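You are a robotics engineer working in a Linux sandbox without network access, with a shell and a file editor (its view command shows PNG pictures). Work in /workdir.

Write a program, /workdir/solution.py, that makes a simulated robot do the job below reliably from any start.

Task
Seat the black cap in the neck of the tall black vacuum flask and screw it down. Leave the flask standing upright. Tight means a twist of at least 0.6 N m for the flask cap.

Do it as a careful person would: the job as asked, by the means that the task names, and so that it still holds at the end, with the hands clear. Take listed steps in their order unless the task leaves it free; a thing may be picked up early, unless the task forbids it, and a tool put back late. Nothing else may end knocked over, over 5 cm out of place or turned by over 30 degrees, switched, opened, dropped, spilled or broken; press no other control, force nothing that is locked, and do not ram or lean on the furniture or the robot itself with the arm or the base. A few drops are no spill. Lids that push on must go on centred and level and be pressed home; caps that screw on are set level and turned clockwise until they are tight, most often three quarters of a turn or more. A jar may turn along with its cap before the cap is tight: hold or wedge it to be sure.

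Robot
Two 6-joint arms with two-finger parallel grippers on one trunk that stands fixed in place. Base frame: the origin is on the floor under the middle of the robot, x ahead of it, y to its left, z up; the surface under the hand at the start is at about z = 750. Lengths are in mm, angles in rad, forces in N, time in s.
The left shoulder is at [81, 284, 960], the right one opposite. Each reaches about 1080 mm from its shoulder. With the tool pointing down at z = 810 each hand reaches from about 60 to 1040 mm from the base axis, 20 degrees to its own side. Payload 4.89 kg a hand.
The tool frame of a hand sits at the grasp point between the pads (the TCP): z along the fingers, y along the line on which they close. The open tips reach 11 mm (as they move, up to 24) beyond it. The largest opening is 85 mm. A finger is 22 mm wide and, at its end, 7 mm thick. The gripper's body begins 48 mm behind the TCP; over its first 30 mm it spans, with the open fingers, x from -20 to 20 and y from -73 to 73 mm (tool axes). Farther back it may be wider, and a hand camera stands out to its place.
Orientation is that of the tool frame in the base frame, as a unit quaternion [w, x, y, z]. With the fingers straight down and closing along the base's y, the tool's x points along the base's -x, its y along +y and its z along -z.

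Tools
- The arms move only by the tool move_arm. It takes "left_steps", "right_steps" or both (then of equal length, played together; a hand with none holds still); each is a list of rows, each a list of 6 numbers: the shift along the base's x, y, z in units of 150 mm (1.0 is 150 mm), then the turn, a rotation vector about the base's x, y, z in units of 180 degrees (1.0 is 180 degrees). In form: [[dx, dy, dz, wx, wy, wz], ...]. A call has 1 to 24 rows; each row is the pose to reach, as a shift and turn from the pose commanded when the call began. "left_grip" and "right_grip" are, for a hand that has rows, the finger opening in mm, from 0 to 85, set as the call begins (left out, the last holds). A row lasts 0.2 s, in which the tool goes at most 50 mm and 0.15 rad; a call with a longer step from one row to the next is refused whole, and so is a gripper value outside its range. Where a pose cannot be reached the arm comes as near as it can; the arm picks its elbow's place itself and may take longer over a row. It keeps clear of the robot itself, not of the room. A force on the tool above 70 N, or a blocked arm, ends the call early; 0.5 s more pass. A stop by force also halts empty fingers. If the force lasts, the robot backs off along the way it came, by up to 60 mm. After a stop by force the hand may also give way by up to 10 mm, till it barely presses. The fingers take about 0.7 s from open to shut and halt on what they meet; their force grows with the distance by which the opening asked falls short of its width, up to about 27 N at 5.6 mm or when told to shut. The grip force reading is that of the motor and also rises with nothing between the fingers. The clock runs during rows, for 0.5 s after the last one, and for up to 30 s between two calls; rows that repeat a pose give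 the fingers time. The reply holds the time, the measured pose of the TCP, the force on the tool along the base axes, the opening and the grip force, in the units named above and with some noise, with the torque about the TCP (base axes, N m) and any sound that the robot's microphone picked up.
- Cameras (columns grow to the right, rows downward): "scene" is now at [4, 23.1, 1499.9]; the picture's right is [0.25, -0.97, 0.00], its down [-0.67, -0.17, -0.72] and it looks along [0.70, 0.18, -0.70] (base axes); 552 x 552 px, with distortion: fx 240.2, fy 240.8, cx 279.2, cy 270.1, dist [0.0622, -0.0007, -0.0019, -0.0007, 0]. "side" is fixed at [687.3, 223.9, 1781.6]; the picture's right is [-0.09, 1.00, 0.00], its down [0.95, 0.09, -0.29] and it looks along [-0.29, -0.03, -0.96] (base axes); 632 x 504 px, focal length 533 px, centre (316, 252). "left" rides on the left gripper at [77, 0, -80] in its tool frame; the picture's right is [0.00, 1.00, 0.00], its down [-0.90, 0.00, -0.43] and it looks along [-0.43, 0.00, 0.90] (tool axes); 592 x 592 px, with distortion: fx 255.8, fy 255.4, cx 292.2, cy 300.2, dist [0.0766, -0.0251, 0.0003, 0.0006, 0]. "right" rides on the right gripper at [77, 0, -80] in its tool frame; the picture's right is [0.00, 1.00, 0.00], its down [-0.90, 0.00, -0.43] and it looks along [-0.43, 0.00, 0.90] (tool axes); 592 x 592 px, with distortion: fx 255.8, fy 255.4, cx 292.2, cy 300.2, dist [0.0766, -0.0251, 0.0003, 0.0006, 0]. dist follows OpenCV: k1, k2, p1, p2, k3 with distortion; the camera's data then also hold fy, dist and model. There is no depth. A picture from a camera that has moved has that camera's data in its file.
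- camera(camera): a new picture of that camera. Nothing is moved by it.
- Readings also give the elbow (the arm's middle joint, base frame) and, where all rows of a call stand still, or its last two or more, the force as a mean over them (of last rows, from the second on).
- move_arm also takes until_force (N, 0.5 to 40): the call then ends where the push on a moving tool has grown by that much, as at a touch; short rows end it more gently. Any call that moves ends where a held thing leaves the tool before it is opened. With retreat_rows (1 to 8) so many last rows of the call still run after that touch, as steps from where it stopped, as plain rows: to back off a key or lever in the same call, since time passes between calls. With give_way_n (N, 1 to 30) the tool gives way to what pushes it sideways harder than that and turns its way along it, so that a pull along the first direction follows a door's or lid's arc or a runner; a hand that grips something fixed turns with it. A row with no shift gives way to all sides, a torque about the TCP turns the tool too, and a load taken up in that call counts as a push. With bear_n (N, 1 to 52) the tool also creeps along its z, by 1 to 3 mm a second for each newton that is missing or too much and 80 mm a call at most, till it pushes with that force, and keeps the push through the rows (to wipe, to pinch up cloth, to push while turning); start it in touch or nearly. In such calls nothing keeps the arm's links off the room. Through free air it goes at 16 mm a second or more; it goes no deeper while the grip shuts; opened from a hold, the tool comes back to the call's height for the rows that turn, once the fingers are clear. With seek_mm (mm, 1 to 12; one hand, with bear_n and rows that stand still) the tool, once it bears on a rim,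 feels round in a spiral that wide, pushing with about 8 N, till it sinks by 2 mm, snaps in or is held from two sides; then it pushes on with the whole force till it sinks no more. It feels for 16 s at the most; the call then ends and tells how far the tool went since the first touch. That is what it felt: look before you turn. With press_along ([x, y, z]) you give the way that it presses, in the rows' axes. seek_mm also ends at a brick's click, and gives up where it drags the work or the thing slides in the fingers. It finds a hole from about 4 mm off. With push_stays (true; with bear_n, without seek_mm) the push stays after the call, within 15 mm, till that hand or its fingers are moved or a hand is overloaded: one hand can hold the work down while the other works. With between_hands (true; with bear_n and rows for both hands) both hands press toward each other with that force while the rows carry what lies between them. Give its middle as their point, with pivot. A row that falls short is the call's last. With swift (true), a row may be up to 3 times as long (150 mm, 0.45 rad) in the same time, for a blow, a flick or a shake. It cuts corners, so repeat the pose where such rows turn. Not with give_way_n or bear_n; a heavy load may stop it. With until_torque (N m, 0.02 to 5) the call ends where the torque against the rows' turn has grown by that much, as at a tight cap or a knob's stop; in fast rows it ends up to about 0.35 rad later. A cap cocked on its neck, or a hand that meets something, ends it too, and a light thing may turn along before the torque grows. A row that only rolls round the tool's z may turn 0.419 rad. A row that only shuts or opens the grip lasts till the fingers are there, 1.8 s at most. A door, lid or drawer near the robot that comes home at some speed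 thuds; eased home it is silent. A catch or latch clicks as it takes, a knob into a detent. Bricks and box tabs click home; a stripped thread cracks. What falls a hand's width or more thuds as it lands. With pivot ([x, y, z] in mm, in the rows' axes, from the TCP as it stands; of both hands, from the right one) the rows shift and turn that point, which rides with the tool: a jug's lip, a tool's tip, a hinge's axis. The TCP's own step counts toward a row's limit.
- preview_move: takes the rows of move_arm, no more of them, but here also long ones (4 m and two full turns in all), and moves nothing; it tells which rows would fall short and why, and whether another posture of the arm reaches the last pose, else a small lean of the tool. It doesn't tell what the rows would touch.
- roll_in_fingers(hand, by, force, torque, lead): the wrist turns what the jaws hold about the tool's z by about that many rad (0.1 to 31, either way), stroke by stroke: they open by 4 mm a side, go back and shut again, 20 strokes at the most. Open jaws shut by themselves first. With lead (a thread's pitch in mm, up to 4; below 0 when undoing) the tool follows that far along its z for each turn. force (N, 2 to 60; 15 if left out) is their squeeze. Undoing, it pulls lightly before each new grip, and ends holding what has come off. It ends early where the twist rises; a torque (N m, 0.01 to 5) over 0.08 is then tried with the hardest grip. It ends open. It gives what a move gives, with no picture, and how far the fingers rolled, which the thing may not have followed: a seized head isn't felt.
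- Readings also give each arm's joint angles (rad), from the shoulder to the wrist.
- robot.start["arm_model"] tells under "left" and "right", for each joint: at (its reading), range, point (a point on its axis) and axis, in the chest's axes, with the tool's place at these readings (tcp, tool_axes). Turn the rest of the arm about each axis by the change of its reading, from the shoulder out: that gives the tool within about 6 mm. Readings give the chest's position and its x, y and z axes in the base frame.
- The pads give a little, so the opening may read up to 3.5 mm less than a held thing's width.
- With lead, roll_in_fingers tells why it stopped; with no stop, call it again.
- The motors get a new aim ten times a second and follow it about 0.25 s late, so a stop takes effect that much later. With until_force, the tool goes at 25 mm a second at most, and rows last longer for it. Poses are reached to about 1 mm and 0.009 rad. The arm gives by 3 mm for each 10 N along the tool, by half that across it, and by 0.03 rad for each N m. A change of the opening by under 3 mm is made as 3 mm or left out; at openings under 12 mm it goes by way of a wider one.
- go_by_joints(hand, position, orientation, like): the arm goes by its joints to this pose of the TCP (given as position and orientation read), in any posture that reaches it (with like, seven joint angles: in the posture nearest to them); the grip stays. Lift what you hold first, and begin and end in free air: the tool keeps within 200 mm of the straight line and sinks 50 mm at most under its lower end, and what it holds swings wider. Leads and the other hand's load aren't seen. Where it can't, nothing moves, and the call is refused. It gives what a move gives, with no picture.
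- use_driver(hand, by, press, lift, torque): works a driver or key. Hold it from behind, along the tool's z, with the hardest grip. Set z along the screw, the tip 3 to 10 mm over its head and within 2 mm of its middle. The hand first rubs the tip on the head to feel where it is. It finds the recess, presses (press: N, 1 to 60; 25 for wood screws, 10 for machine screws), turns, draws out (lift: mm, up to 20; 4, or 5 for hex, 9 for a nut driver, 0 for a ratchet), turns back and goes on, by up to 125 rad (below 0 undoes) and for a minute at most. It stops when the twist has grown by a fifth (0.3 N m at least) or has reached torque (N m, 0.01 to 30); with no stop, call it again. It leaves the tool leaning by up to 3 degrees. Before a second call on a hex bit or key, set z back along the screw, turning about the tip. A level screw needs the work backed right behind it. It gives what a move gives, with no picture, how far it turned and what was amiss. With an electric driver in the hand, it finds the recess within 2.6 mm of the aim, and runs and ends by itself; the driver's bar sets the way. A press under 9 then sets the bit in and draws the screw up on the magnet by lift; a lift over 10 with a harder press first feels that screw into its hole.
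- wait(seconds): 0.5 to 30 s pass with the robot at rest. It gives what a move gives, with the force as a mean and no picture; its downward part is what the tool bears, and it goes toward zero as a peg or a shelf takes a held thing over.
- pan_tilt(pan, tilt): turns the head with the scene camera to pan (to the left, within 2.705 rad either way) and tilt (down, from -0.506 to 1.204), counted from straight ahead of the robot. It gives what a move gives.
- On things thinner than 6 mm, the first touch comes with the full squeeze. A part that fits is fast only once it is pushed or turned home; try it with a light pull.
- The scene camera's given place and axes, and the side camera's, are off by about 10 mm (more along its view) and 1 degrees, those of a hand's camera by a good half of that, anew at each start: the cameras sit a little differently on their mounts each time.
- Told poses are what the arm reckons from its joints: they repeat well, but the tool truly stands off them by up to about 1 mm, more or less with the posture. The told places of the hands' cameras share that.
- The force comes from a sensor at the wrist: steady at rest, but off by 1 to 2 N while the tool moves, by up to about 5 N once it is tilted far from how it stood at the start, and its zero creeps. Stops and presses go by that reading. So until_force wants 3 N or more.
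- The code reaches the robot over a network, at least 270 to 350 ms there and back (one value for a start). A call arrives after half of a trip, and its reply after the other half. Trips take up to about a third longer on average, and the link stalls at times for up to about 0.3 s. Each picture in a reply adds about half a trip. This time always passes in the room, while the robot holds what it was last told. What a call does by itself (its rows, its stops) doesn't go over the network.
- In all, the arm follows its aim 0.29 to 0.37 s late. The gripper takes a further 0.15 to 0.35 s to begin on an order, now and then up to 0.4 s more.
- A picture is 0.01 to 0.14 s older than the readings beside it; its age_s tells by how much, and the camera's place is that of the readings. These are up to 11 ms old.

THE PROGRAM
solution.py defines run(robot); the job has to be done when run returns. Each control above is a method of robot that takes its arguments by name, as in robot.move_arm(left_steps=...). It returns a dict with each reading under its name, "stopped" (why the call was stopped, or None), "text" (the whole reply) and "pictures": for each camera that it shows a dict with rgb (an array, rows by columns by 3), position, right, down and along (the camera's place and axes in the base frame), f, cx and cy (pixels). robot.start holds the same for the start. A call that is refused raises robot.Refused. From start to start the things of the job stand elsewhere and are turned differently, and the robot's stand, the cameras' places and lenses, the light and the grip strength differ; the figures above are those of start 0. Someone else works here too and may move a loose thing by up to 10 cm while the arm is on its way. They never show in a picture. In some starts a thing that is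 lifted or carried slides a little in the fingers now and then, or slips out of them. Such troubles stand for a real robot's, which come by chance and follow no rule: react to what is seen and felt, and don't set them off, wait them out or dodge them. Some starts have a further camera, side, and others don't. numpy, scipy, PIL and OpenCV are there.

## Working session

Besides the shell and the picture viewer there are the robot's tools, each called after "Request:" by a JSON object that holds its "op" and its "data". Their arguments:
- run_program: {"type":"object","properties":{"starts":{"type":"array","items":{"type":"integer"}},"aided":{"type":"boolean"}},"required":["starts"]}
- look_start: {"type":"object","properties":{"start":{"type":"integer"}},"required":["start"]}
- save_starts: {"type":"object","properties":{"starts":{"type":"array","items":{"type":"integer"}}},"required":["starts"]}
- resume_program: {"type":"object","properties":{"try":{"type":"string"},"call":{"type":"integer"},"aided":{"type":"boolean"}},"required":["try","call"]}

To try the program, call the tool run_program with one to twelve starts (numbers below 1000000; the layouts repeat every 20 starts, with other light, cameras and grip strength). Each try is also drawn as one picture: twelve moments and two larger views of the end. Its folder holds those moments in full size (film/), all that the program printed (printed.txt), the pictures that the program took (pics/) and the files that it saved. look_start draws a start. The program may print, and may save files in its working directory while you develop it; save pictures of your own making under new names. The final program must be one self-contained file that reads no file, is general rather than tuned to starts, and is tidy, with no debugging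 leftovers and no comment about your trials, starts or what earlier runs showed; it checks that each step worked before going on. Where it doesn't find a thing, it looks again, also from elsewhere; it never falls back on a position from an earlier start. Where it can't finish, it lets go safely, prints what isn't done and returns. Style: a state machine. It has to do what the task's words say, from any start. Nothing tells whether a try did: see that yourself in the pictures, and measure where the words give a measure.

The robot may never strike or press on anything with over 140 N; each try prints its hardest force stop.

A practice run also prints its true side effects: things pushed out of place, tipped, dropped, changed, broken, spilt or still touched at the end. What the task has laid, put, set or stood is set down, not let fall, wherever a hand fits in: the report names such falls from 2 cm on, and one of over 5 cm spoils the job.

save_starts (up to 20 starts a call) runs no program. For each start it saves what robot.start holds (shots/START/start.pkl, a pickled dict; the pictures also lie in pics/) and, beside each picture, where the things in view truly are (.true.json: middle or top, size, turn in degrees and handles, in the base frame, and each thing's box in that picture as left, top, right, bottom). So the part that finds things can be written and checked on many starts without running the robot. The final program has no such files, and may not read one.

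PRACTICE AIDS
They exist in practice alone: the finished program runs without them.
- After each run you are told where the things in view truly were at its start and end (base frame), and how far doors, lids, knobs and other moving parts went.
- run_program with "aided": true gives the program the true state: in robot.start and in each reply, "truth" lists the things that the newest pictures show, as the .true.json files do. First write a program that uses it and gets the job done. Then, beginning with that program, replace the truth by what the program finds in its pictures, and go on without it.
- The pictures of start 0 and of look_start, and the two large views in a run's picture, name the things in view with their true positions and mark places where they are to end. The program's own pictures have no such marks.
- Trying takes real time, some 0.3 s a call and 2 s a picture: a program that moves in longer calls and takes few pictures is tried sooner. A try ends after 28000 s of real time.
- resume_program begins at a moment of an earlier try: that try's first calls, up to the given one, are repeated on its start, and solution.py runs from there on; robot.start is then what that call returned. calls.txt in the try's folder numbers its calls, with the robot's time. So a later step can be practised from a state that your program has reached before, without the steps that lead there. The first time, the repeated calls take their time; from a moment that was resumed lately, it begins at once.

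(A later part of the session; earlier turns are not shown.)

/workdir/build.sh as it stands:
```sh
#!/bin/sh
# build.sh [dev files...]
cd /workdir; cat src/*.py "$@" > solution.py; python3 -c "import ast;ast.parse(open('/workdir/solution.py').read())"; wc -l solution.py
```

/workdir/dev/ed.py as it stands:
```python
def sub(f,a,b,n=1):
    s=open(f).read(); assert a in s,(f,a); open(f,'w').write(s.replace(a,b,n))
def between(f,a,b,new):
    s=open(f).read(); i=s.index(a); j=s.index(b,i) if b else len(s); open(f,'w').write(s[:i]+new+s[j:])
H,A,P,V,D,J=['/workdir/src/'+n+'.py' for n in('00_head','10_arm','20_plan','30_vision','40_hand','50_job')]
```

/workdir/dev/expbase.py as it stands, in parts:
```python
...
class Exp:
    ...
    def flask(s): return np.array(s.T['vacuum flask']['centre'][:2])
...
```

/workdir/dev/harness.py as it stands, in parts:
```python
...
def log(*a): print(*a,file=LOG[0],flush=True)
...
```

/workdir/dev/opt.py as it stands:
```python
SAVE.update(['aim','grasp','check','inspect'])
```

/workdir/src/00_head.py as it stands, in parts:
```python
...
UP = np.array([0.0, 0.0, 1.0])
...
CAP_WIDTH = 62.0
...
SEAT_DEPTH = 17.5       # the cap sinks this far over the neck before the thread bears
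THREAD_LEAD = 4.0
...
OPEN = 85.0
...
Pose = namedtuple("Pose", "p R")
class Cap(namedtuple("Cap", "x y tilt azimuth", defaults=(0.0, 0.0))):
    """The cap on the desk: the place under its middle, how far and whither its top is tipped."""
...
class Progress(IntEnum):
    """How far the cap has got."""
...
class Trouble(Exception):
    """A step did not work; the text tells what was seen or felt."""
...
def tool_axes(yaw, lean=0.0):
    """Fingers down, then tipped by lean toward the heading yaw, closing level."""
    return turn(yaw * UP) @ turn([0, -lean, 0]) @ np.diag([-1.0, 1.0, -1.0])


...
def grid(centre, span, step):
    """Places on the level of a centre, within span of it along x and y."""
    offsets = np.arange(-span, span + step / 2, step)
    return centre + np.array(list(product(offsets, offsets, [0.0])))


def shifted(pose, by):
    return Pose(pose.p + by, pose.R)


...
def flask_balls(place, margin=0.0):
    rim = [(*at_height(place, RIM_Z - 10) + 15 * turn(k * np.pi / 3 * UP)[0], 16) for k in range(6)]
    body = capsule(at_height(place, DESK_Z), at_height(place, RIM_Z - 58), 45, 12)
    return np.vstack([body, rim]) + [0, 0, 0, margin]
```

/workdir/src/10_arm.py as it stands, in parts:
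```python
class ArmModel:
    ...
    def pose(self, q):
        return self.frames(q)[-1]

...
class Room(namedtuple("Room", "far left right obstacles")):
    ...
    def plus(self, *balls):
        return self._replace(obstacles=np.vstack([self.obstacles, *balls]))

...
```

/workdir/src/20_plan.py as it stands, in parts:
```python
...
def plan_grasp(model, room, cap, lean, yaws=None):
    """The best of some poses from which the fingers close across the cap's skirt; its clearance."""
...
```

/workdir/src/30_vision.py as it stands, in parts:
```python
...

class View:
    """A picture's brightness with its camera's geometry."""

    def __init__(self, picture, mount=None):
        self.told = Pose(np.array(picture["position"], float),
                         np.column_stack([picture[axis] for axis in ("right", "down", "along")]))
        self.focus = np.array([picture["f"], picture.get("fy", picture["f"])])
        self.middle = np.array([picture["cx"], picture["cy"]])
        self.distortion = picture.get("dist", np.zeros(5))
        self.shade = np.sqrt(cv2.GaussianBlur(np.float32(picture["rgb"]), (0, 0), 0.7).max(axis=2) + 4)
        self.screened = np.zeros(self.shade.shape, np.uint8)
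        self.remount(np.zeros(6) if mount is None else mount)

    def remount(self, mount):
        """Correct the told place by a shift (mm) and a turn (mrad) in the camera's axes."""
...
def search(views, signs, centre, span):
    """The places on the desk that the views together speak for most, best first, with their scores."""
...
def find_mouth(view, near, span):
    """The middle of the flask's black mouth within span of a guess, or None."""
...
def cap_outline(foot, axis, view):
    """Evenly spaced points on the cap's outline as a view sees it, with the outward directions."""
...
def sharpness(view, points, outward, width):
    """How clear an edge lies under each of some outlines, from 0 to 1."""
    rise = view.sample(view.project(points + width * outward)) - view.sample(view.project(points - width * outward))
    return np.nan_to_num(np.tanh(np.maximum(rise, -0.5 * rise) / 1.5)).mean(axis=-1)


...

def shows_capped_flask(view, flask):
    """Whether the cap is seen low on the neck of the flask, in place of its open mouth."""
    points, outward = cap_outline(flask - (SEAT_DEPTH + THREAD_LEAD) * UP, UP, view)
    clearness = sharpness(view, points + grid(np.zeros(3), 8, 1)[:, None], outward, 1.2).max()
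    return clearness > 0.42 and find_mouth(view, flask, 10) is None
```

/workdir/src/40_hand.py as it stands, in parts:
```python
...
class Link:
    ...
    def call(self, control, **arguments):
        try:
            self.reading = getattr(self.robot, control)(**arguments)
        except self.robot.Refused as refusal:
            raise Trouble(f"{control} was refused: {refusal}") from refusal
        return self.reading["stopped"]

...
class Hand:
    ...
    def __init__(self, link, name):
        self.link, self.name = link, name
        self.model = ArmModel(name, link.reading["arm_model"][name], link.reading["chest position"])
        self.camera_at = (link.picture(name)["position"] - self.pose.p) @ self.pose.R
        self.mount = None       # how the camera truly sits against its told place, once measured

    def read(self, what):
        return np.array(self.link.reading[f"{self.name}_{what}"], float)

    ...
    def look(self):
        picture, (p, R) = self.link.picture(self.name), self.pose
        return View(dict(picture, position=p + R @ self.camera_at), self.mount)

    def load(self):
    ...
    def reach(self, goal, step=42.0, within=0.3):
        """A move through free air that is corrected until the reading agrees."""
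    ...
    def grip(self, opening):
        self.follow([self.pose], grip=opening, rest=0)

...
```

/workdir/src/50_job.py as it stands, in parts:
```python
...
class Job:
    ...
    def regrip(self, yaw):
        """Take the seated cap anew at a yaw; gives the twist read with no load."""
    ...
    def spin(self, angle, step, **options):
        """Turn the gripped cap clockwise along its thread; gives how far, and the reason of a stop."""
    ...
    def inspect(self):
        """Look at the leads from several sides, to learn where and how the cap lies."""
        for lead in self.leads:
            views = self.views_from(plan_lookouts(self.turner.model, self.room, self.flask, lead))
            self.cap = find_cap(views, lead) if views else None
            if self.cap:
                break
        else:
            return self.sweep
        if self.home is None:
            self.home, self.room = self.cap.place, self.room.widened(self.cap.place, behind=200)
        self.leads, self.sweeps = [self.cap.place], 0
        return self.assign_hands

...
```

```bash
cd /workdir && python3 - <<'E'
import sys; sys.path.insert(0,'dev')
from ed import *
sub(V,'''class View:
    """A picture's brightness with its camera's geometry."""

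    def __init__(self, picture, mount=None):
        self.told = Pose(np.array(picture["position"], float),
                         np.column_stack([picture[axis] for axis in ("right", "down", "along")]))
''','''def camera_pose(picture):
    axes = np.column_stack([picture[axis] for axis in ("right", "down", "along")])
    return Pose(np.array(picture["position"], float), axes)


class View:
    """A picture's brightness with its camera's geometry."""

    def __init__(self, picture, mount=None):
        self.told = camera_pose(picture)
''')
between(V,'def shows_capped_flask',None,'''def shows_capped_flask(view, flask):
    """Whether the flask is seen standing at its place, with the cap hiding its mouth."""
    points, outward = cap_outline(flask - (SEAT_DEPTH + THREAD_LEAD) * UP, UP, view)
    from_above = sharpness(view, points + grid(np.zeros(3), 8, 1)[:, None], outward, 1.2).max() > 0.42
    from_the_side = search([view], flask_signs, flask, 16)[0][0] > 0.15
    return (from_above or from_the_side) and find_mouth(view, flask, 10) is None
''')
sub(D,'''        self.camera_at = (link.picture(name)["position"] - self.pose.p) @ self.pose.R
''','''        place, axes = camera_pose(link.picture(name))
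        self.camera_at = (place - self.pose.p) @ axes       # from the TCP, in the camera's axes
''')
sub(D,'''        picture, (p, R) = self.link.picture(self.name), self.pose
        return View(dict(picture, position=p + R @ self.camera_at), self.mount)
''','''        """A picture from the settled hand, placed by the arm's own reading."""
        self.link.call("wait", seconds=0.5)
        picture = self.link.picture(self.name)
        place = self.pose.p + camera_pose(picture).R @ self.camera_at
        return View(dict(picture, position=place), self.mount)
''')
sub(J,'''            if self.cap:
                break
        else:
            return self.sweep
''','''            if self.cap and norm((self.cap.place - self.flask)[:2]) > CAP_WIDTH:
                break
        else:
            return self.sweep
''')
E
./build.sh dev/harness.py dev/opt.py; python3 dev/lint.py
```

```text
1385 solution.py
undefined []
attrs? {'y', 'obstacles', 'x', '_replace', 'right', 'tilt', 'left', 'azimuth', 'far', 'p'}
unused ['run']
long [(314, 113), (703, 112), (708, 116), (733, 112), (946, 112), (981, 116), (1024, 111), (1274, 111)]
```

Request:
{"op": "run_program", "data": {"starts": [161,163,166,172,177,170], "aided": true}}

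```text
start 161: the program ran to its end; ended at 314 s after 171 calls; force stops 0; side effects: none; picture: runs/029_start161/film.png
truly, at the start (base frame, mm): vacuum flask middle [439.0, 17.0, 897.0], turned -32.0 degrees
truly, at the end (base frame, mm): vacuum flask middle [440.0, 17.0, 897.0], turned -35.0 degrees; flask cap middle [440.0, 17.0, 1046.0], turned -168.0 degrees
The cap turned by 353 degrees and bore 0.92 N m.
Done: the cap is screwed tight and the flask stands upright.
surv pinp cali insp assi gras aim seat hold scre rele chec 313.6 va [440.0, 17.0, 897.0] y-35.0 t0 cap [440.0, 17.0, 1046.0] y-168.0 t0

start 163: the program ran to its end; ended at 305 s after 173 calls; force stops 0; side effects: none; picture: runs/029_start163/film.png
truly, at the start (base frame, mm): vacuum flask middle [472.0, -5.0, 897.0], turned 69.0 degrees
truly, at the end (base frame, mm): vacuum flask middle [472.0, -5.0, 897.0], turned 69.0 degrees; flask cap middle [472.0, -5.0, 1046.0], turned -166.0 degrees
The cap turned by 353 degrees and bore 0.95 N m.
Done: the cap is screwed tight and the flask stands upright.
surv pinp cali insp assi gras aim seat hold scre rele chec 304.7 va [472.0, -5.0, 897.0] y69.0 t0 cap [472.0, -5.0, 1046.0] y-166.0 t0

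start 166: the program ran to its end; ended at 318 s after 177 calls; force stops 0; side effects: none; picture: runs/029_start166/film.png
truly, at the start (base frame, mm): vacuum flask middle [425.0, -176.0, 897.0], turned -40.0 degrees
truly, at the end (base frame, mm): vacuum flask middle [425.0, -176.0, 897.0], turned -51.0 degrees; flask cap middle [425.0, -176.0, 1046.0], turned -169.0 degrees
The cap turned by 357 degrees and bore 0.83 N m.
Done: the cap is screwed tight and the flask stands upright.
surv pinp cali insp assi gras aim seat hold scre rele chec 317.2 va [425.0, -176.0, 897.0] y-51.0 t0 cap [425.0, -176.0, 1046.0] y-169.0 t0

start 172: the program ran to its end; ended at 303 s after 162 calls; force stops 0; side effects: none; picture: runs/029_start172/film.png
truly, at the start (base frame, mm): vacuum flask middle [791.0, 100.0, 897.0], turned -113.0 degrees
truly, at the end (base frame, mm): vacuum flask middle [791.0, 101.0, 897.0], turned -116.0 degrees; flask cap middle [791.0, 101.0, 1046.0], turned -145.0 degrees
The cap turned by 349 degrees and bore 0.81 N m.
Done: the cap is screwed tight and the flask stands upright.
surv pinp cali insp assi gras aim seat hold scre rele chec 302.4 va [791.0, 101.0, 897.0] y-116.0 t0 cap [791.0, 101.0, 1046.0] y-145.0 t0

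start 177: the program ran to its end; ended at 357 s after 203 calls; force stops 0; side effects: none; picture: runs/029_start177/film.png
truly, at the start (base frame, mm): vacuum flask middle [856.0, -104.0, 897.0], turned 0.0 degrees
truly, at the end (base frame, mm): vacuum flask middle [857.0, -103.0, 897.0], turned -3.0 degrees; flask cap middle [857.0, -103.0, 1046.0], turned 143.0 degrees
truly, parts that move: laptop lid turns from 0 (shut) to 115 (open) degrees: 115.5 at the start, 115.5 to 115.5 on the way, 115.5 at the end
The cap turned by 350 degrees and bore 0.81 N m.
Done: the cap is screwed tight and the flask stands upright.
surv pinp cali insp assi gras aim seat hold scre rele chec 356.7 va [857.0, -103.0, 897.0] y-3.0 t0 cap [857.0, -103.0, 1046.0] y143.0 t0

start 170: the program ran to its end; ended at 350 s after 189 calls; force stops 0; side effects: none; picture: runs/029_start170/film.png
truly, at the start (base frame, mm): vacuum flask middle [609.0, 4.0, 897.0], turned 165.0 degrees; flask cap middle [600.0, 120.0, 773.0], turned 90.0 degrees
truly, at the end (base frame, mm): vacuum flask middle [608.0, 3.0, 897.0], turned 153.0 degrees; flask cap middle [608.0, 3.0, 1046.0], turned -135.0 degrees
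The cap turned by 361 degrees and bore 0.89 N m.
Done: the cap is screwed tight and the flask stands upright.
surv pinp cali insp assi gras aim seat hold scre rele chec 349.3 va [608.0, 3.0, 897.0] y153.0 t0 cap [608.0, 3.0, 1046.0] y-135.0 t0
```

```bash
cd /workdir && cat > dev/inject.py <<'E'
# ======== dev: exercise the recovery paths by injected faults
SAVE.update(['aim','grasp','check','inspect'])
TODO=['cal','cap','aim','seat15','seat60','lose','hold','unscrew','screw']; RNG=[None]
def due(k):
    if k in TODO: TODO.remove(k); print('inject',k); log('INJECT',k); return True
def off(self,d):
    if RNG[0] is None: RNG[0]=np.random.default_rng(int(self.link.reading['time_s']*1000))
    for _ in range(50):
        a=RNG[0].uniform(0,2*np.pi); v=d*np.array([np.cos(a),np.sin(a),0])
        if 430<self.flask[0]+v[0]<830: break
    return v
def patch(name):
    def deco(f):
        o=getattr(Job,name)
        def g(self): return f(self,o)
        g.__name__=name; setattr(Job,name,g)
    return deco
@patch('calibrate')
def _(self,o):
    if due('cal'): self.flask=self.flask+off(self,90)
    return o(self)
@patch('grasp')
def _(self,o):
    if due('cap'):
        for _ in range(40):
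            v=off(self,90); c=Cap(*(self.cap.place+v)[:2]); t,free=plan_grasp(self.turner.model,self.room.plus(flask_balls(self.flask)),c,self.lean)
            if free>10: self.cap,self.taking=c,t; break
    return o(self)
@patch('aim')
def _(self,o):
    if due('aim'): self.flask=self.flask+off(self,95)
    return o(self)
@patch('seat')
def _(self,o):
    if due('seat15'): self.flask=self.flask+off(self,15); self.misses=-1
    elif due('seat60'): self.flask=self.flask+off(self,60)
    elif due('lose'):
        t=self.turner; self.progress=Progress.AT_NECK
        on_rim = Pose(self.flask - self.cap_offset, tool_axes(self.stance.seat_yaw, self.lean))
        t.reach(shifted(on_rim,30*UP)); t.reach(shifted(on_rim,3*UP)); t.grip(OPEN); raise Trouble('lost')
    return o(self)
@patch('hold')
def _(self,o):
    n=o(self)
    if due('hold'): raise Trouble('hold fault')
    return n
@patch('screw')
def _(self,o):
    st=self.stance
    if due('unscrew'):
        self.regrip(st.first_yaw); self.spin(min(1.5,st.first_yaw-st.last_yaw),step=0.1); return self.unscrew
    if due('screw'):
        self.regrip(st.first_yaw); self.spin(min(1.5,st.first_yaw-st.last_yaw),step=0.1); self.turner.grip(OPEN); raise Trouble('screw fault')
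    return o(self)
E
./build.sh dev/harness.py dev/inject.py
```

```text
1438 solution.py
```

Request:
{"op": "run_program", "data": {"starts": [167,162,169,173], "aided": true}}

```text
start 167: the program ran to its end; ended at 997 s after 532 calls; force stops 0; side effects: none; picture: runs/030_start167/film.png
truly, at the start (base frame, mm): vacuum flask middle [609.0, 55.0, 897.0], turned 20.0 degrees
truly, at the end (base frame, mm): vacuum flask middle [611.0, 55.0, 897.0], turned 19.0 degrees; flask cap middle [611.0, 55.0, 1046.0], turned 44.0 degrees
inject cal
calibrate: the pictures of the mouth do not agree
inject cap
grasp: the cap no longer lies under the hand
inject aim
inject seat15
inject seat60
inject lose
seat: lost
inject hold
hold: hold fault
inject unscrew
unscrew: the cap jammed on the neck
inject screw
screw: screw fault
The cap turned by 350 degrees and bore 0.82 N m.
Done: the cap is screwed tight and the flask stands upright.
surv pinp cali reco surv pinp cali insp assi gras reco surv pinp insp assi gras aim aim seat aim aim seat aim aim reco surv swee pinp reta aim seat hold reco reta hold unsc reco surv pinp insp assi gras aim seat hold reco reta hold scre rele chec 996.1 va [611.0, 55.0, 897.0] y19.0 t0 cap [611.0, 55.0, 1046.0] y44.0 t0

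start 162: the program ran to its end; ended at 712 s after 417 calls; force stops 0; side effects: flask/cap tipped; picture: runs/030_start162/film.png
truly, at the start (base frame, mm): vacuum flask middle [691.0, -197.0, 897.0], turned -116.0 degrees
truly, at the end (base frame, mm): vacuum flask middle [691.0, -197.0, 897.0], turned -116.0 degrees
inject cal
calibrate: the pictures of the mouth do not agree
inject cap
grasp: the cap no longer lies under the hand
inject aim
aim: the right hand was stopped in row 10 (right hand): the held thing left the tool
The flask and its cap were not both found on the desk.
Not done: the cap is neither seated on the flask nor screwed down.
surv pinp cali reco surv swee pinp cali insp assi gras reco surv pinp insp assi gras aim reco surv swee pinp insp swee pinp insp swee pinp insp swee give 711.7 va [691.0, -197.0, 897.0] y-116.0 t0 cap [600.0, 120.0, 1117.0] y86.0 t0

start 169: the program ran to its end; ended at 1170 s after 497 calls; force stops 0; side effects: flask/cap tipped; picture: runs/030_start169/film.png
truly, at the start (base frame, mm): vacuum flask middle [525.0, -8.0, 897.0], turned 62.0 degrees
truly, at the end (base frame, mm): vacuum flask middle [582.0, 2.0, 897.0], turned 48.0 degrees; flask cap middle [669.0, 16.0, 773.0], turned -85.0 degrees
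 fingers closed to 8 mm, not on the cap
retake: the fingers closed to 8 mm, not on the cap
retake: the fingers closed to 8 mm, not on the cap
retake: the fingers closed to 8 mm, not on the cap
retake: the fingers closed to 0 mm, not on the cap
retake: the fingers closed to 0 mm, not on the cap
retake: the left hand was stopped in row 5 (left hand): the force on the tool changed by as much as was asked
retake: the fingers closed to 22 mm, not on the cap
retake: the fingers closed to 22 mm, not on the cap
retake: the fingers closed to 20 mm, not on the cap
retake: the fingers closed to 22 mm, not on the cap
retake: the fingers closed to 0 mm, not on the cap
retake: the fingers closed to 0 mm, not on the cap
retake: the fingers closed to 10 mm, not on the cap
retake: the fingers closed to 0 mm, not on the cap
retake: the fingers closed to 18 mm, not on the cap
retake: the fingers closed to 0 mm, not on the cap
retake: the fingers closed to 0 mm, not on the cap
retake: the fingers closed to 7 mm, not on the cap
retake: the fingers closed to 19 mm, not on the cap
retake: the fingers closed to 0 mm, not on the cap
retake: the fingers closed to 52 mm, not on the cap
retake: the fingers closed to 52 mm, not on the cap
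retake: the fingers closed to 52 mm, not on the cap
retake: the fingers closed to 52 mm, not on the cap
retake: the fingers closed to 52 mm, not on the cap
retake: the fingers closed to 52 mm, not on the cap
retake: the fingers closed to 52 mm, not on the cap
retake: the fingers closed to 52 mm, not on the cap
retake: the fingers closed to 52 mm, not on the cap
retake: the fingers closed to 52 mm, not on the cap
retake: the fingers closed to 52 mm, not on the cap
retake: the fingers closed to 52 mm, not on the cap
retake: the fingers closed to 52 mm, not on the cap
retake: the fingers closed to 52 mm, not on the cap
Not done: the cap sits on the flask but is not tight.
surv pinp cali reco surv pinp cali insp assi gras reco surv pinp insp assi gras aim reco surv pinp insp assi gras aim seat aim aim seat hold reco reta reco reta reco reta reco reta reco reta reco reta reco reta reco reta reco reta reco reta reco reta reco reta reco reta reco reta reco reta reco reta reco reta reco reta reco reta reco reta reco reta reco reta reco reta reco reta reco reta reco reta reco reta reco reta reco reta reco reta reco reta reco reta reco reta reco reta reco reta reco reta reco reta give 1169.6 va [582.0, 2.0, 897.0] y48.0 t0 cap [669.0, 16.0, 773.0] y-85.0 t180

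start 173: the program ran to its end; ended at 1208 s after 674 calls; force stops 0; side effects: none; picture: runs/030_start173/film.png
truly, at the start (base frame, mm): vacuum flask middle [781.0, -88.0, 897.0], turned -157.0 degrees
truly, at the end (base frame, mm): vacuum flask middle [782.0, -86.0, 897.0], turned -174.0 degrees; flask cap middle [782.0, -86.0, 1046.0], turned -27.0 degrees
truly, parts that move: laptop lid turns from 0 (shut) to 115 (open) degrees: 115.5 at the start, 115.5 to 115.5 on the way, 115.5 at the end
inject cal
calibrate: the pictures of the mouth do not agree
inject cap
grasp: the cap no longer lies under the hand
inject aim
inject seat15
inject seat60
inject lose
seat: lost
inject hold
hold: hold fault
inject unscrew
unscrew: the cap jammed on the neck
inject screw
screw: screw fault
The cap turned by 365 degrees and bore 0.85 N m.
Done: the cap is screwed tight and the flask stands upright.
surv pinp cali reco surv swee pinp cali insp assi gras reco surv swee pinp insp assi gras aim aim seat aim aim seat aim aim reco surv swee pinp reta aim aim seat hold reco reta hold unsc reco surv swee pinp insp assi gras aim seat hold reco reta hold scre rele chec 1207.7 va [782.0, -86.0, 897.0] y-174.0 t0 cap [782.0, -86.0, 1046.0] y-27.0 t0
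```

```bash
cd /workdir && head -20 runs/030_start169/printed.txt; grep -n -E "STATE|INJECT|TROUBLE" runs/030_start169/log.txt | sed -n 1,48p | cut -c1-150; echo; grep -n -E "STATE|INJECT|TROUBLE|cpu" runs/030_start162/log.txt | sed -n 26,80p | cut -c1-220
```

```text
inject cal
calibrate: the pictures of the mouth do not agree
inject cap
grasp: the cap no longer lies under the hand
inject aim
aim: the hands find no room at the flask
inject seat15
inject seat60
hold: the right hand was stopped in row 1 (right hand): the force on the tool changed by as much as was asked
retake: the fingers closed to 22 mm, not on the cap
retake: the fingers closed to 23 mm, not on the cap
retake: the fingers closed to 8 mm, not on the cap
retake: the fingers closed to 8 mm, not on the cap
retake: the fingers closed to 8 mm, not on the cap
retake: the fingers closed to 8 mm, not on the cap
retake: the fingers closed to 0 mm, not on the cap
retake: the fingers closed to 0 mm, not on the cap
retake: the left hand was stopped in row 5 (left hand): the force on the tool changed by as much as was asked
retake: the fingers closed to 22 mm, not on the cap
retake: the fingers closed to 22 mm, not on the cap
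3:STATE survey va [525.0, -8.0, 897.0] y62.0 t0
11:STATE pinpoint va [525.0, -8.0, 897.0] y62.0 t0
16:INJECT cal
17:STATE calibrate va [525.0, -8.0, 897.0] y62.0 t0
42:TROUBLE the pictures of the mouth do not agree
44:STATE recover va [525.0, -8.0, 897.0] y62.0 t0 cap [650.0, 120.0, 773.0] y90.0 t0
48:STATE survey va [525.0, -8.0, 897.0] y62.0 t0 cap [650.0, 120.0, 773.0] y90.0 t0
56:STATE pinpoint va [525.0, -8.0, 897.0] y62.0 t0 cap [650.0, 120.0, 773.0] y90.0 t0
61:STATE calibrate va [525.0, -8.0, 897.0] y62.0 t0 cap [650.0, 120.0, 773.0] y90.0 t0
87:STATE inspect va [525.0, -8.0, 897.0] y62.0 t0 cap [650.0, 120.0, 773.0] y90.0 t0
98:STATE assign_hands va [525.0, -8.0, 897.0] y62.0 t0 cap [650.0, 120.0, 773.0] y90.0 t0
100:INJECT cap
101:STATE grasp va [525.0, -8.0, 897.0] y62.0 t0 cap [650.0, 120.0, 773.0] y90.0 t0
109:TROUBLE the cap no longer lies under the hand
111:STATE recover va [525.0, -8.0, 897.0] y62.0 t0 cap [650.0, 120.0, 773.0] y90.0 t0
117:STATE survey va [525.0, -8.0, 897.0] y62.0 t0 cap [650.0, 120.0, 773.0] y90.0 t0
125:STATE pinpoint va [525.0, -8.0, 897.0] y62.0 t0 cap [650.0, 120.0, 773.0] y90.0 t0
130:STATE inspect va [525.0, -8.0, 897.0] y62.0 t0 cap [650.0, 120.0, 773.0] y90.0 t0
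141:STATE assign_hands va [525.0, -8.0, 897.0] y62.0 t0 cap [650.0, 120.0, 773.0] y90.0 t0
143:STATE grasp va [525.0, -8.0, 897.0] y62.0 t0 cap [650.0, 120.0, 773.0] y90.0 t0
159:INJECT aim
160:STATE aim va [525.0, -8.0, 897.0] y62.0 t0 cap [650.0, 120.0, 1118.0] y86.0 t0
161:TROUBLE the hands find no room at the flask
163:STATE recover va [525.0, -8.0, 897.0] y62.0 t0 cap [650.0, 120.0, 1118.0] y86.0 t0
172:STATE survey va [525.0, -8.0, 897.0] y62.0 t0 cap [651.0, 119.0, 773.0] y86.0 t0
180:STATE pinpoint va [525.0, -8.0, 897.0] y62.0 t0 cap [651.0, 119.0, 773.0] y86.0 t0
185:STATE inspect va [525.0, -8.0, 897.0] y62.0 t0 cap [651.0, 119.0, 773.0] y86.0 t0
196:STATE assign_hands va [525.0, -8.0, 897.0] y62.0 t0 cap [651.0, 119.0, 773.0] y86.0 t0
198:STATE grasp va [525.0, -8.0, 897.0] y62.0 t0 cap [651.0, 119.0, 773.0] y86.0 t0
216:STATE aim va [525.0, -8.0, 897.0] y62.0 t0 cap [650.0, 120.0, 1105.0] y86.0 t0
221:INJECT seat15
222:STATE seat va [525.0, -8.0, 897.0] y62.0 t0 cap [526.0, 42.0, 1106.0] y-169.0 t0
275:STATE aim va [525.0, -8.0, 897.0] y62.0 t0 cap [534.0, 0.0, 1106.0] y-169.0 t0
280:STATE aim va [525.0, -8.0, 897.0] y62.0 t0 cap [537.0, 49.0, 1105.0] y-168.0 t1
285:INJECT seat60
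286:STATE seat va [525.0, -8.0, 897.0] y62.0 t0 cap [525.0, 42.0, 1105.0] y-169.0 t0
296:STATE hold va [525.0, -8.0, 897.0] y62.0 t0 cap [585.0, 1.0, 1048.0] y-169.0 t0
303:TROUBLE the right hand was stopped in row 1 (right hand): the force on the tool changed by as much as was asked
305:STATE recover va [528.0, -6.0, 898.0] y60.0 t1 cap [587.0, 1.0, 1048.0] y-169.0 t0
321:STATE retake va [527.0, -7.0, 897.0] y61.0 t0 cap [669.0, 16.0, 773.0] y-85.0 t180
325:TROUBLE the fingers closed to 22 mm, not on the cap
327:STATE recover va [546.0, -6.0, 901.0] y60.0 t7 cap [669.0, 16.0, 773.0] y-85.0 t180
333:STATE retake va [527.0, -6.0, 897.0] y60.0 t0 cap [669.0, 16.0, 773.0] y-85.0 t180
337:TROUBLE the fingers closed to 23 mm, not on the cap
339:STATE recover va [546.0, -5.0, 901.0] y58.0 t7 cap [669.0, 16.0, 773.0] y-85.0 t180
345:STATE retake va [527.0, -5.0, 897.0] y58.0 t0 cap [669.0, 16.0, 773.0] y-85.0 t180
349:TROUBLE the fingers closed to 8 mm, not on the cap
351:STATE recover va [545.0, 0.0, 901.0] y55.0 t7 cap [669.0, 16.0, 773.0] y-85.0 t180

149:  cpu 0.4 flask [ 690.88 -197.2  1045.  ] cap [530.6   62.94   0.     0.  ] leads [(600, 119)] off None lean 0.0 right None turned 0.0
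150:STATE recover va [691.0, -197.0, 897.0] y-116.0 t0 cap [600.0, 120.0, 773.0] y90.0 t0
155:  cpu 0.0 flask [ 690.88 -197.2  1045.  ] cap [530.6   62.94   0.     0.  ] leads [(600, 119)] off None lean 0.0 right None turned 0.0
156:STATE survey va [691.0, -197.0, 897.0] y-116.0 t0 cap [600.0, 120.0, 773.0] y90.0 t0
163:  cpu 1.0 flask [ 672. -190. 1045.] cap [530.6   62.94   0.     0.  ] leads [(600, 114)] off None lean 0.0 right None turned 0.0
164:STATE pinpoint va [691.0, -197.0, 897.0] y-116.0 t0 cap [600.0, 120.0, 773.0] y90.0 t0
168:  cpu 0.3 flask [ 691.  -197.1 1045. ] cap [530.6   62.94   0.     0.  ] leads [(600, 114)] off None lean 0.0 right None turned 0.0
169:STATE inspect va [691.0, -197.0, 897.0] y-116.0 t0 cap [600.0, 120.0, 773.0] y90.0 t0
179:  cpu 3.8 flask [ 691.  -197.1 1045. ] cap [600.36 119.94   0.     0.  ] leads [(600, 119)] off None lean 0.0 right None turned 0.0
180:STATE assign_hands va [691.0, -197.0, 897.0] y-116.0 t0 cap [600.0, 120.0, 773.0] y90.0 t0
181:  cpu 0.6 flask [ 691.  -197.1 1045. ] cap [600.36 119.94   0.     0.  ] leads [(600, 119)] off None lean 0.0 right None turned 0.0
182:STATE grasp va [691.0, -197.0, 897.0] y-116.0 t0 cap [600.0, 120.0, 773.0] y90.0 t0
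199:  cpu 0.5 flask [ 691.  -197.1 1045. ] cap [599.93 119.92   0.     0.  ] leads [(600, 119)] off None lean 0.0 right None turned 0.0
200:INJECT aim
201:STATE aim va [691.0, -197.0, 897.0] y-116.0 t0 cap [600.0, 120.0, 1117.0] y86.0 t0
203:TROUBLE the right hand was stopped in row 10 (right hand): the held thing left the tool
204:  cpu 0.2 flask [ 753.43 -268.71 1045.  ] cap [599.93 119.92   0.     0.  ] leads [(600, 119)] off None lean 0.0 right [ -6.92  21.43  21.43 -18.57] turned 0.0
205:STATE recover va [691.0, -197.0, 897.0] y-116.0 t0 cap [600.0, 120.0, 1117.0] y86.0 t0
208:  cpu 0.0 flask [ 753.43 -268.71 1045.  ] cap [599.93 119.92   0.     0.  ] leads [(600, 119)] off None lean 0.0 right [ -6.92  21.43  21.43 -18.57] turned 0.0
209:STATE survey va [691.0, -197.0, 897.0] y-116.0 t0 cap [600.0, 120.0, 1117.0] y86.0 t0
216:  cpu 0.9 flask [ 688. -206. 1045.] cap [599.93 119.92   0.     0.  ] leads [] off None lean 0.0 right [ -6.92  21.43  21.43 -18.57] turned 0.0
217:STATE sweep va [691.0, -197.0, 897.0] y-116.0 t0 cap [600.0, 120.0, 1117.0] y86.0 t0
254:  cpu 4.6 flask [ 680. -198. 1045.] cap [599.93 119.92   0.     0.  ] leads [] off None lean 0.0 right [ -6.92  21.43  21.43 -18.57] turned 0.0
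255:STATE pinpoint va [691.0, -197.0, 897.0] y-116.0 t0 cap [600.0, 120.0, 1117.0] y86.0 t0
259:  cpu 0.3 flask [ 691.18 -196.93 1045.  ] cap [599.93 119.92   0.     0.  ] leads [] off None lean 0.0 right [ -6.92  21.43  21.43 -18.57] turned 0.0
260:STATE inspect va [691.0, -197.0, 897.0] y-116.0 t0 cap [600.0, 120.0, 1117.0] y86.0 t0
261:  cpu 0.0 flask [ 691.18 -196.93 1045.  ] cap [599.93 119.92   0.     0.  ] leads [] off None lean 0.0 right [ -6.92  21.43  21.43 -18.57] turned 0.0
262:STATE sweep va [691.0, -197.0, 897.0] y-116.0 t0 cap [600.0, 120.0, 1117.0] y86.0 t0
299:  cpu 4.8 flask [ 680. -198. 1045.] cap [599.93 119.92   0.     0.  ] leads [(584, -166), (596, -252), (670, -297), (752, -267), (779, -184), (731, -112), (644, -104)] off None lean 0.0 right [ -6.92  21.43  21.43 -1
300:STATE pinpoint va [691.0, -197.0, 897.0] y-116.0 t0 cap [600.0, 120.0, 1117.0] y86.0 t0
304:  cpu 0.3 flask [ 690.79 -196.89 1045.  ] cap [599.93 119.92   0.     0.  ] leads [(584, -166), (596, -252), (670, -297), (752, -267), (779, -184), (731, -112), (644, -104)] off None lean 0.0 right [ -6.92  21.43  21
305:STATE inspect va [691.0, -197.0, 897.0] y-116.0 t0 cap [600.0, 120.0, 1117.0] y86.0 t0
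371:  cpu 17.2 flask [ 690.79 -196.89 1045.  ] cap None leads [(584, -166), (596, -252), (670, -297), (752, -267), (779, -184), (731, -112), (644, -104)] off None lean 0.0 right [ -6.92  21.43  21.43 -18.57] turned 0.0
372:STATE sweep va [691.0, -197.0, 897.0] y-116.0 t0 cap [600.0, 120.0, 1117.0] y86.0 t0
409:  cpu 5.0 flask [ 680. -206. 1045.] cap None leads [(584, -174), (596, -260), (670, -305), (752, -275), (779, -192), (731, -120), (644, -112)] off None lean 0.0 right [ -6.92  21.43  21.43 -18.57] turned 0.0
410:STATE pinpoint va [691.0, -197.0, 897.0] y-116.0 t0 cap [600.0, 120.0, 1117.0] y86.0 t0
414:  cpu 0.4 flask [ 691.19 -197.04 1045.  ] cap None leads [(584, -174), (596, -260), (670, -305), (752, -275), (779, -192), (731, -120), (644, -112)] off None lean 0.0 right [ -6.92  21.43  21.43 -18.57] turned 0.0
415:STATE inspect va [691.0, -197.0, 897.0] y-116.0 t0 cap [600.0, 120.0, 1117.0] y86.0 t0
480:  cpu 17.4 flask [ 691.19 -197.04 1045.  ] cap None leads [(584, -174), (596, -260), (670, -305), (752, -275), (779, -192), (731, -120), (644, -112)] off None lean 0.0 right [ -6.92  21.43  21.43 -18.57] turned 0.0
481:STATE sweep va [691.0, -197.0, 897.0] y-116.0 t0 cap [600.0, 120.0, 1117.0] y86.0 t0
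482:  cpu 0.0 flask [ 691.19 -197.04 1045.  ] cap None leads [(584, -174), (596, -260), (670, -305), (752, -275), (779, -192), (731, -120), (644, -112)] off None lean 0.0 right [ -6.92  21.43  21.43 -18.57] turned 0.0
483:STATE give_up va [691.0, -197.0, 897.0] y-116.0 t0 cap [600.0, 120.0, 1117.0] y86.0 t0
485:  cpu 0.0 flask [ 691.19 -197.04 1045.  ] cap None leads [(584, -174), (596, -260), (670, -305), (752, -275), (779, -192), (731, -120), (644, -112)] off None lean 0.0 right [ -6.92  21.43  21.43 -18.57] turned 0.0
```

View /workdir/runs/030_start162/film.png

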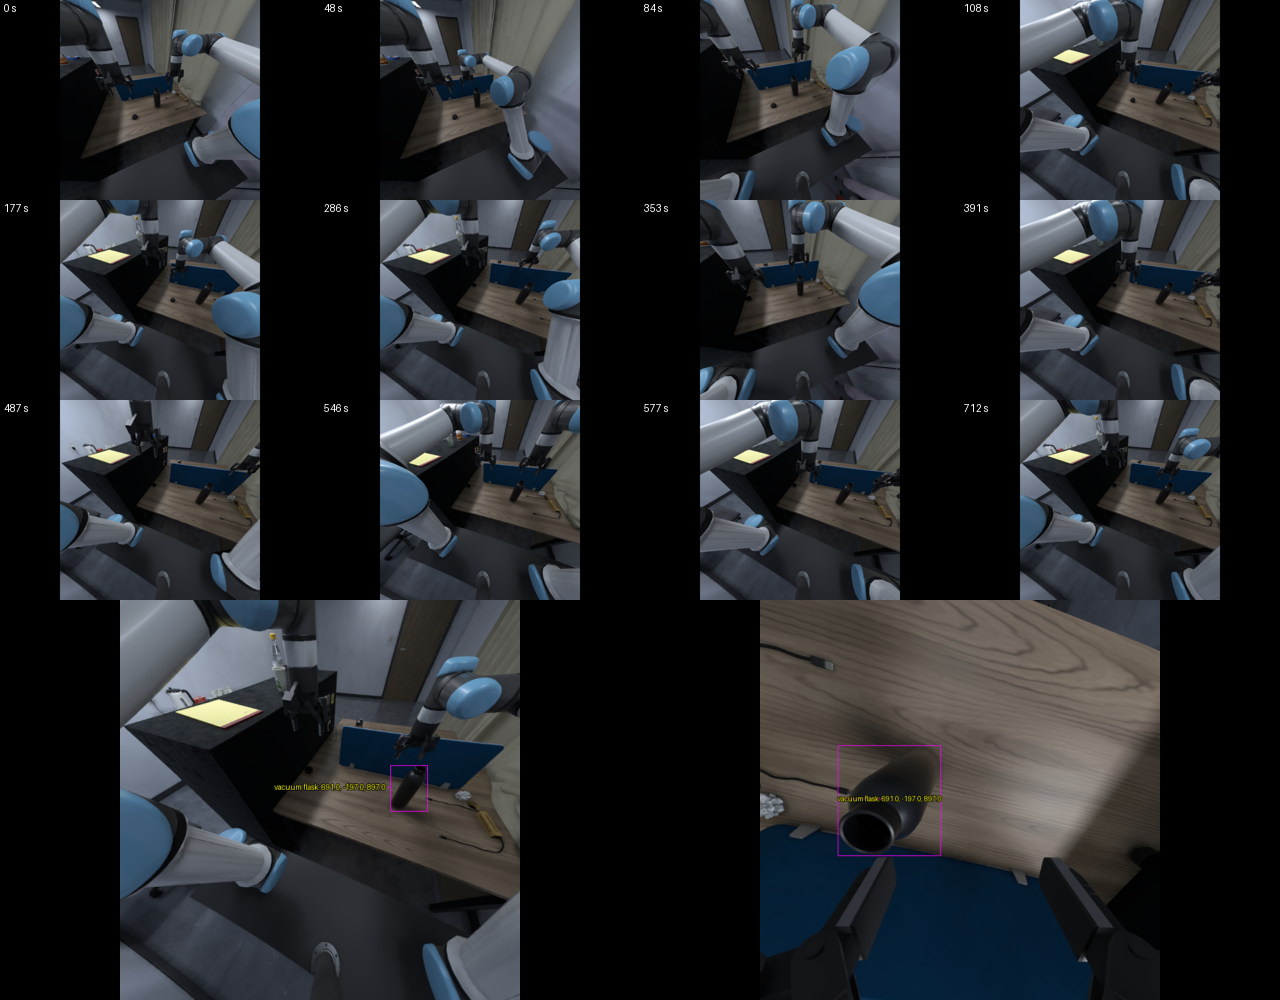

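```bash
cd /workdir && sed -n 285,322p runs/030_start169/log.txt | cut -c1-210; for f in $(grep -l "left the tool" runs/*/log.txt); do echo == $f; python3 - $f <<'E'
import sys,re
L=open(sys.argv[1]).read().split('\n')
st=''
for i,l in enumerate(L):
    if l.startswith('STATE'): st=l
    if 'STOP' in l and 'left the' in l or ('STOP' in l and 'the held' in l):
        prev=[x for x in L[:i] if ' move ' in x][-1]
        before=re.findall(r'cap \[.*?\]',st)
        after=[m for x in L[i:i+150] for m in re.findall(r'cap (\[[-0-9., ]*\] y\S+ t\d+)',x) if x.startswith('  pic') and float(m.split(']')[0].split(',')[2])<800]
        print(st.split()[1],re.search(r'\[.*?\]',prev).group(0),'->',re.search(r'n\d+ \[.*?\]',l).group(0),l[l.index('STOP'):][16:24],after[:1])
E
done
```

```text
INJECT seat60
STATE seat va [525.0, -8.0, 897.0] y62.0 t0 cap [525.0, 42.0, 1105.0] y-169.0 t0
   412.6 move l n4 [584.7, 2.8, 1112.5] w61.6 g39.8 F[-0.1, -0.5, -1.2] T[0.08, -0.02, -0.01] 
   415.1 move l n7 [584.3, 2.5, 1088.6] w61.6 g39.3 F[-0.7, -0.3, -0.8] T[0.04, -0.11, -0.01] 
   416.7 move l n3 [583.4, 2.6, 1087.7] w61.6 g39.1 F[0.4, -0.7, -1.0] T[0.1, 0.03, -0.01] 
   418.3 move l n3 [584.7, 2.6, 1088.0] w61.6 g40.2 F[-0.6, -0.7, -1.4] T[0.14, -0.11, 0.01] 
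   419.9 move l n3 [583.7, 2.7, 1087.6] w61.6 g40.0 F[0.1, -0.1, -1.3] T[0.03, 0.01, -0.02] 
   421.3 wait l n0 [583.7, 2.8, 1087.5] w61.6 g40.0 F[-0.4, 0.1, -1.2] T[0.01, -0.09, -0.02] 
   425.2 move l n16 [584.6, 2.3, 1062.9] w61.6 g39.6 F[-0.3, -0.7, 0.9] T[0.1, -0.02, 0.0] STOP stopped in row 15 (left hand): the force on the tool changed
   426.6 move l n2 [584.6, 2.3, 1062.7] w61.6 g39.2 F[-0.2, -0.8, 2.4] T[0.09, 0.0, 0.0] 
  cpu 0.0 flask [ 584.31    2.37 1045.  ] cap [650.53 120.3    0.     0.  ] leads [(648, 119)] off [ -0.29   0.07 -37.63] lean 0.0 left [  29.17   89.68   89.68 -150.32] turned 0.0
STATE hold va [525.0, -8.0, 897.0] y62.0 t0 cap [585.0, 1.0, 1048.0] y-169.0 t0
   431.7 move r n18 [444.3, -76.2, 1126.1] w85.2 g0.1 F[3.8, -4.1, -1.9] T[0.05, -0.11, 0.76] 
   432.9 move r n1 [444.3, -76.2, 1126.1] w85.2 g0.0 F[4.0, -4.2, -1.6] T[0.03, -0.07, 0.79] 
   435.5 move r n8 [503.9, -41.5, 1019.1] w85.2 g0.6 F[-1.8, -4.3, 8.0] T[0.48, 0.05, 0.98] 
   437.1 move r n3 [504.5, -40.6, 1018.0] w85.2 g0.5 F[-3.8, -4.1, 14.0] T[0.63, 0.26, 1.06] 
   438.6 move r n3 [504.6, -40.8, 1017.9] w85.5 g0.9 F[-7.0, -3.5, 18.0] T[0.91, 0.26, 1.24] 
   440.1 move r n6 [506.8, -39.0, 1018.1] w85.2 g0.3 F[2.1, -3.3, -0.1] T[0.14, -0.09, 0.84] STOP stopped in row 1 (right hand): the force on the tool changed
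TROUBLE the right hand was stopped in row 1 (right hand): the force on the tool changed by as much as was asked
  cpu 0.5 flask [ 584.31    2.37 1045.  ] cap [650.53 120.3    0.     0.  ] leads [(648, 119)] off [ -0.29   0.07 -37.63] lean 0.0 left [  29.17   89.68   89.68 -150.32] turned 0.0
STATE recover va [528.0, -6.0, 898.0] y60.0 t1 cap [587.0, 1.0, 1048.0] y-169.0 t0
   441.9 move l n4 [586.7, 2.7, 1062.6] w61.6 g40.0 F[0.2, -0.6, 11.2] T[0.08, 0.4, -0.01] 
   443.1 move r n1 [506.4, -39.4, 1018.2] w85.2 g0.0 F[2.4, -4.0, -0.7] T[0.1, -0.09, 0.85] 
   444.8 move r n3 [507.0, -39.5, 1022.0] w85.2 g0.0 F[3.9, -3.7, -2.0] T[0.06, -0.11, 0.7] 
   446.2 wait l n0 [586.3, 2.5, 1062.6] w61.6 g39.9 F[-1.3, -0.8, 11.2] T[0.08, 0.4, 0.0] 
   448.0 move r n4 [506.0, -39.1, 1017.5] w85.2 g0.6 F[2.2, -3.2, 1.5] T[0.16, -0.02, 0.81] 
   449.6 move r n3 [506.2, -39.4, 1017.1] w85.2 g0.7 F[0.4, -2.8, 4.5] T[0.34, -0.01, 0.88] 
   451.2 move r n3 [506.4, -39.6, 1017.1] w85.2 g0.2 F[-1.6, -2.7, 8.3] T[0.45, 0.1, 1.0] 
   452.6 move r n2 [504.9, -40.5, 1016.6] w85.5 g0.9 F[-1.6, -1.4, 9.0] T[0.56, 0.07, 0.99] 
   455.0 move r n6 [447.4, -76.4, 1121.8] w85.2 g0.1 F[3.9, -3.7, -2.0] T[0.06, -0.14, 0.71] 
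   456.6 move r n3 [445.2, -76.1, 1126.0] w85.2 g0.1 F[4.1, -3.9, -2.4] T[0.09, -0.19, 0.76] 
   458.4 move l n4 [586.8, 3.0, 1063.0] w61.6 g39.5 F[-1.1, -0.6, 0.0] T[0.07, -0.02, 0.01] 
   460.0 move l n1 [587.0, 3.1, 1062.7] w85.2 g0.1 F[-0.6, -0.2, -0.8] T[0.06, -0.11, 0.0] 
   461.8 move l n4 [586.8, 3.1, 1121.5] w85.2 g0.1 F[0.5, -0.1, -1.3] T[0.02, 0.06, -0.01] 
   465.7 wait l n0 [586.9, 3.1, 1121.5] w85.2 g0.1 F[0.5, 0.5, -0.7] T[-0.06, 0.07, 0.0] 
  cpu 0.1 flask [ 584.31    2.37 1045.  ] cap [650.53 120.3    0.     0.  ] leads [(648, 119)] off [ -0.29   0.07 -37.63] lean 0.0 left [  29.17   89.68   89.68 -150.32] turned 0.0
STATE retake va [527.0, -7.0, 897.0] y61.0 t0 cap [669.0, 16.0, 773.0] y-85.0 t180
   467.3 move l n3 [584.5, 2.6, 1127.5] w85.2 g0.0 F[-0.3, -0.4, -0.9] T[0.05, -0.06, 0.0] 
== runs/015_start46/log.txt
== runs/016_start68/log.txt
== runs/017_start84/log.txt
aim [600.9, 170.0, 1120.9] -> n17 [459.1, -49.0, 1145.3] row 13 ( ['[688.0, -12.0, 773.0] y153.0 t0']
grasp [688.0, -12.0, 775.8] -> n11 [688.3, -11.9, 1120.9] row 11 ( ['[688.0, -12.0, 773.0] y153.0 t0']
== runs/019_start105/log.txt
transfer [649.0, 120.4, 1121.4] -> n17 [649.2, 120.2, 1085.7] row 2 (r ['[698.0, 66.0, 775.0] y-10.0 t139']
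transfer [699.9, 64.2, 777.7] -> n11 [699.8, 63.9, 940.5] row 5 (r ['[676.0, 86.0, 773.0] y-20.0 t180']
transfer [649.4, 119.3, 1121.5] -> n17 [649.5, 120.0, 893.0] row 13 ( ['[569.0, 77.0, 773.0] y-144.0 t0']
grasp [568.1, 77.8, 1120.9] -> n16 [568.3, 77.6, 987.9] row 7 (r ['[661.0, 9.0, 775.0] y-138.0 t139']
transfer [659.8, 11.1, 778.2] -> n11 [659.3, 11.3, 1121.3] row 11 ( ['[493.0, 48.0, 776.0] y-78.0 t152']
== runs/019_start107/log.txt
grasp [600.0, 169.9, 1120.7] -> n18 [568.6, 204.3, 1121.0] row 18 ( ['[601.0, 200.0, 773.0] y173.0 t180']
transfer [603.4, 259.8, 778.6] -> n11 [603.5, 259.8, 941.9] row 5 (l ['[604.0, 262.0, 773.0] y139.0 t180']
transfer [599.0, 249.8, 1121.3] -> n17 [599.0, 249.8, 1074.8] row 3 (l ['[577.0, 246.0, 773.0] y64.0 t180']
transfer [602.0, 257.3, 779.1] -> n11 [601.5, 257.2, 1120.2] row 11 ( ['[605.0, 216.0, 773.0] y-23.0 t180']
transfer [605.5, 215.8, 1120.8] -> n24 [591.1, 255.3, 1129.0] row 21 ( ['[516.0, 335.0, 773.0] y164.0 t0']
== runs/026_start142/log.txt
transfer [479.2, -76.6, 857.3] -> n24 [520.8, 118.3, 856.1] row 23 ( ['[531.0, 134.0, 775.0] y23.0 t139']
grasp [646.3, 94.3, 1121.2] -> n7 [646.1, 94.4, 942.8] row 5 (r ['[436.0, 259.0, 773.0] y58.0 t0']
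grasp [589.0, -220.1, 1121.0] -> n17 [588.8, -220.6, 1040.2] row 5 (r ['[592.0, -277.0, 775.0] y108.0 t139']
transfer [293.0, 58.1, 881.7] -> n19 [520.7, 119.0, 855.9] row 19 ( ['[556.0, 70.0, 773.0] y75.0 t0']
== runs/027_start141/log.txt
transfer [538.7, 116.8, 857.0] -> n17 [549.0, 158.8, 851.2] row 13 ( ['[586.0, 155.0, 773.0] y71.0 t180']
transfer [585.6, 154.3, 856.7] -> n24 [564.9, 162.3, 854.3] row 14 ( ['[684.0, 116.0, 773.0] y121.0 t0']
aim [473.6, 229.8, 1120.5] -> n16 [455.7, 105.7, 1121.5] row 11 ( ['[461.0, 125.0, 773.0] y-171.0 t0']
== runs/027_start143/log.txt
grasp [601.8, 178.7, 1121.3] -> n3 [602.8, 178.3, 1055.9] row 3 (l ['[550.0, 227.0, 773.0] y75.0 t180']
transfer [598.5, 120.7, 857.5] -> n24 [605.3, 198.5, 931.0] row 15 ( ['[645.0, 257.0, 775.0] y160.0 t139']
transfer [599.5, 119.5, 857.6] -> n24 [599.2, 198.2, 864.4] row 24 ( ['[560.0, 151.0, 773.0] y133.0 t0']
grasp [560.8, 150.7, 775.9] -> n11 [561.1, 150.6, 997.6] row 6 (l ['[580.0, 252.0, 773.0] y-164.0 t180']
transfer [584.2, 118.9, 856.8] -> n15 [599.2, 119.5, 856.0] row 15 ( ['[603.0, 118.0, 773.0] y68.0 t180']
transfer [601.6, 117.5, 857.6] -> n17 [605.4, 117.5, 847.0] row 12 ( ['[550.0, 193.0, 773.0] y89.0 t0']
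transfer [600.8, 198.2, 857.9] -> n19 [677.8, 39.9, 945.3] row 6 (l ['[668.0, 111.0, 773.0] y12.0 t180']
transfer [599.8, 119.5, 857.1] -> n8 [658.8, 49.4, 872.9] row 5 (l ['[632.0, 66.0, 775.0] y7.0 t139']
transfer [635.5, 63.1, 857.8] -> n23 [648.2, 108.5, 886.4] row 5 (l ['[653.0, 128.0, 773.0] y97.0 t180']
transfer [653.3, 127.5, 857.2] -> n18 [664.9, 99.1, 886.4] row 11 ( ['[690.0, 122.0, 773.0] y70.0 t180']
transfer [601.0, 120.0, 778.2] -> n4 [600.8, 120.9, 857.5] row 4 (l ['[600.0, 123.0, 773.0] y-29.0 t180']
transfer [682.8, 39.0, 857.5] -> n24 [632.7, 148.5, 844.6] row 16 ( ['[595.0, 383.0, 775.0] y106.0 t139']
== runs/027_start157/log.txt
grasp [599.6, 120.0, 775.8] -> n11 [599.8, 120.0, 1120.8] row 11 ( ['[563.0, -137.0, 775.0] y94.0 t139']
transfer [705.6, 246.1, 777.4] -> n4 [705.9, 245.3, 857.6] row 4 (r ['[702.0, 245.0, 775.0] y161.0 t139']
grasp [616.6, 100.5, 775.9] -> n11 [616.9, 100.7, 978.5] row 6 (r ['[689.0, 307.0, 773.0] y4.0 t0']
grasp [587.9, 172.5, 776.4] -> n11 [588.2, 173.0, 1121.0] row 10 ( ['[536.0, 184.0, 773.0] y154.0 t180']
== runs/030_start162/log.txt
aim [599.7, 119.7, 1120.4] -> n15 [797.7, -106.0, 1140.9] row 10 ( []
== runs/030_start169/log.txt
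retake [584.4, 2.2, 1054.5] -> n1 [585.4, 2.1, 1068.1] row 1 (l []
retake [584.4, 2.4, 1054.6] -> n1 [584.7, 1.5, 1068.4] row 1 (l []
retake [584.9, 2.2, 1054.5] -> n1 [584.1, 1.7, 1068.4] row 1 (l []
retake [584.4, 2.8, 1054.6] -> n1 [583.9, 2.5, 1068.3] row 1 (l []
retake [584.1, 2.2, 1054.6] -> n1 [583.9, 1.6, 1064.6] row 1 (l []
retake [584.6, 1.8, 1054.4] -> n1 [586.1, 1.6, 1068.3] row 1 (l []
retake [584.6, 2.0, 1054.6] -> n1 [584.0, 1.8, 1060.8] row 1 (l []
retake [584.6, 2.4, 1054.5] -> n1 [584.8, 1.8, 1068.3] row 1 (l []
retake [584.0, 2.6, 1054.5] -> n1 [583.8, 2.5, 1066.7] row 1 (l []Traceback (most recent call last):
  File "<stdin>", line 7, in <module>
IndexError: list index out of range
Traceback (most recent call last):
  File "<stdin>", line 7, in <module>
IndexError: list index out of range
```

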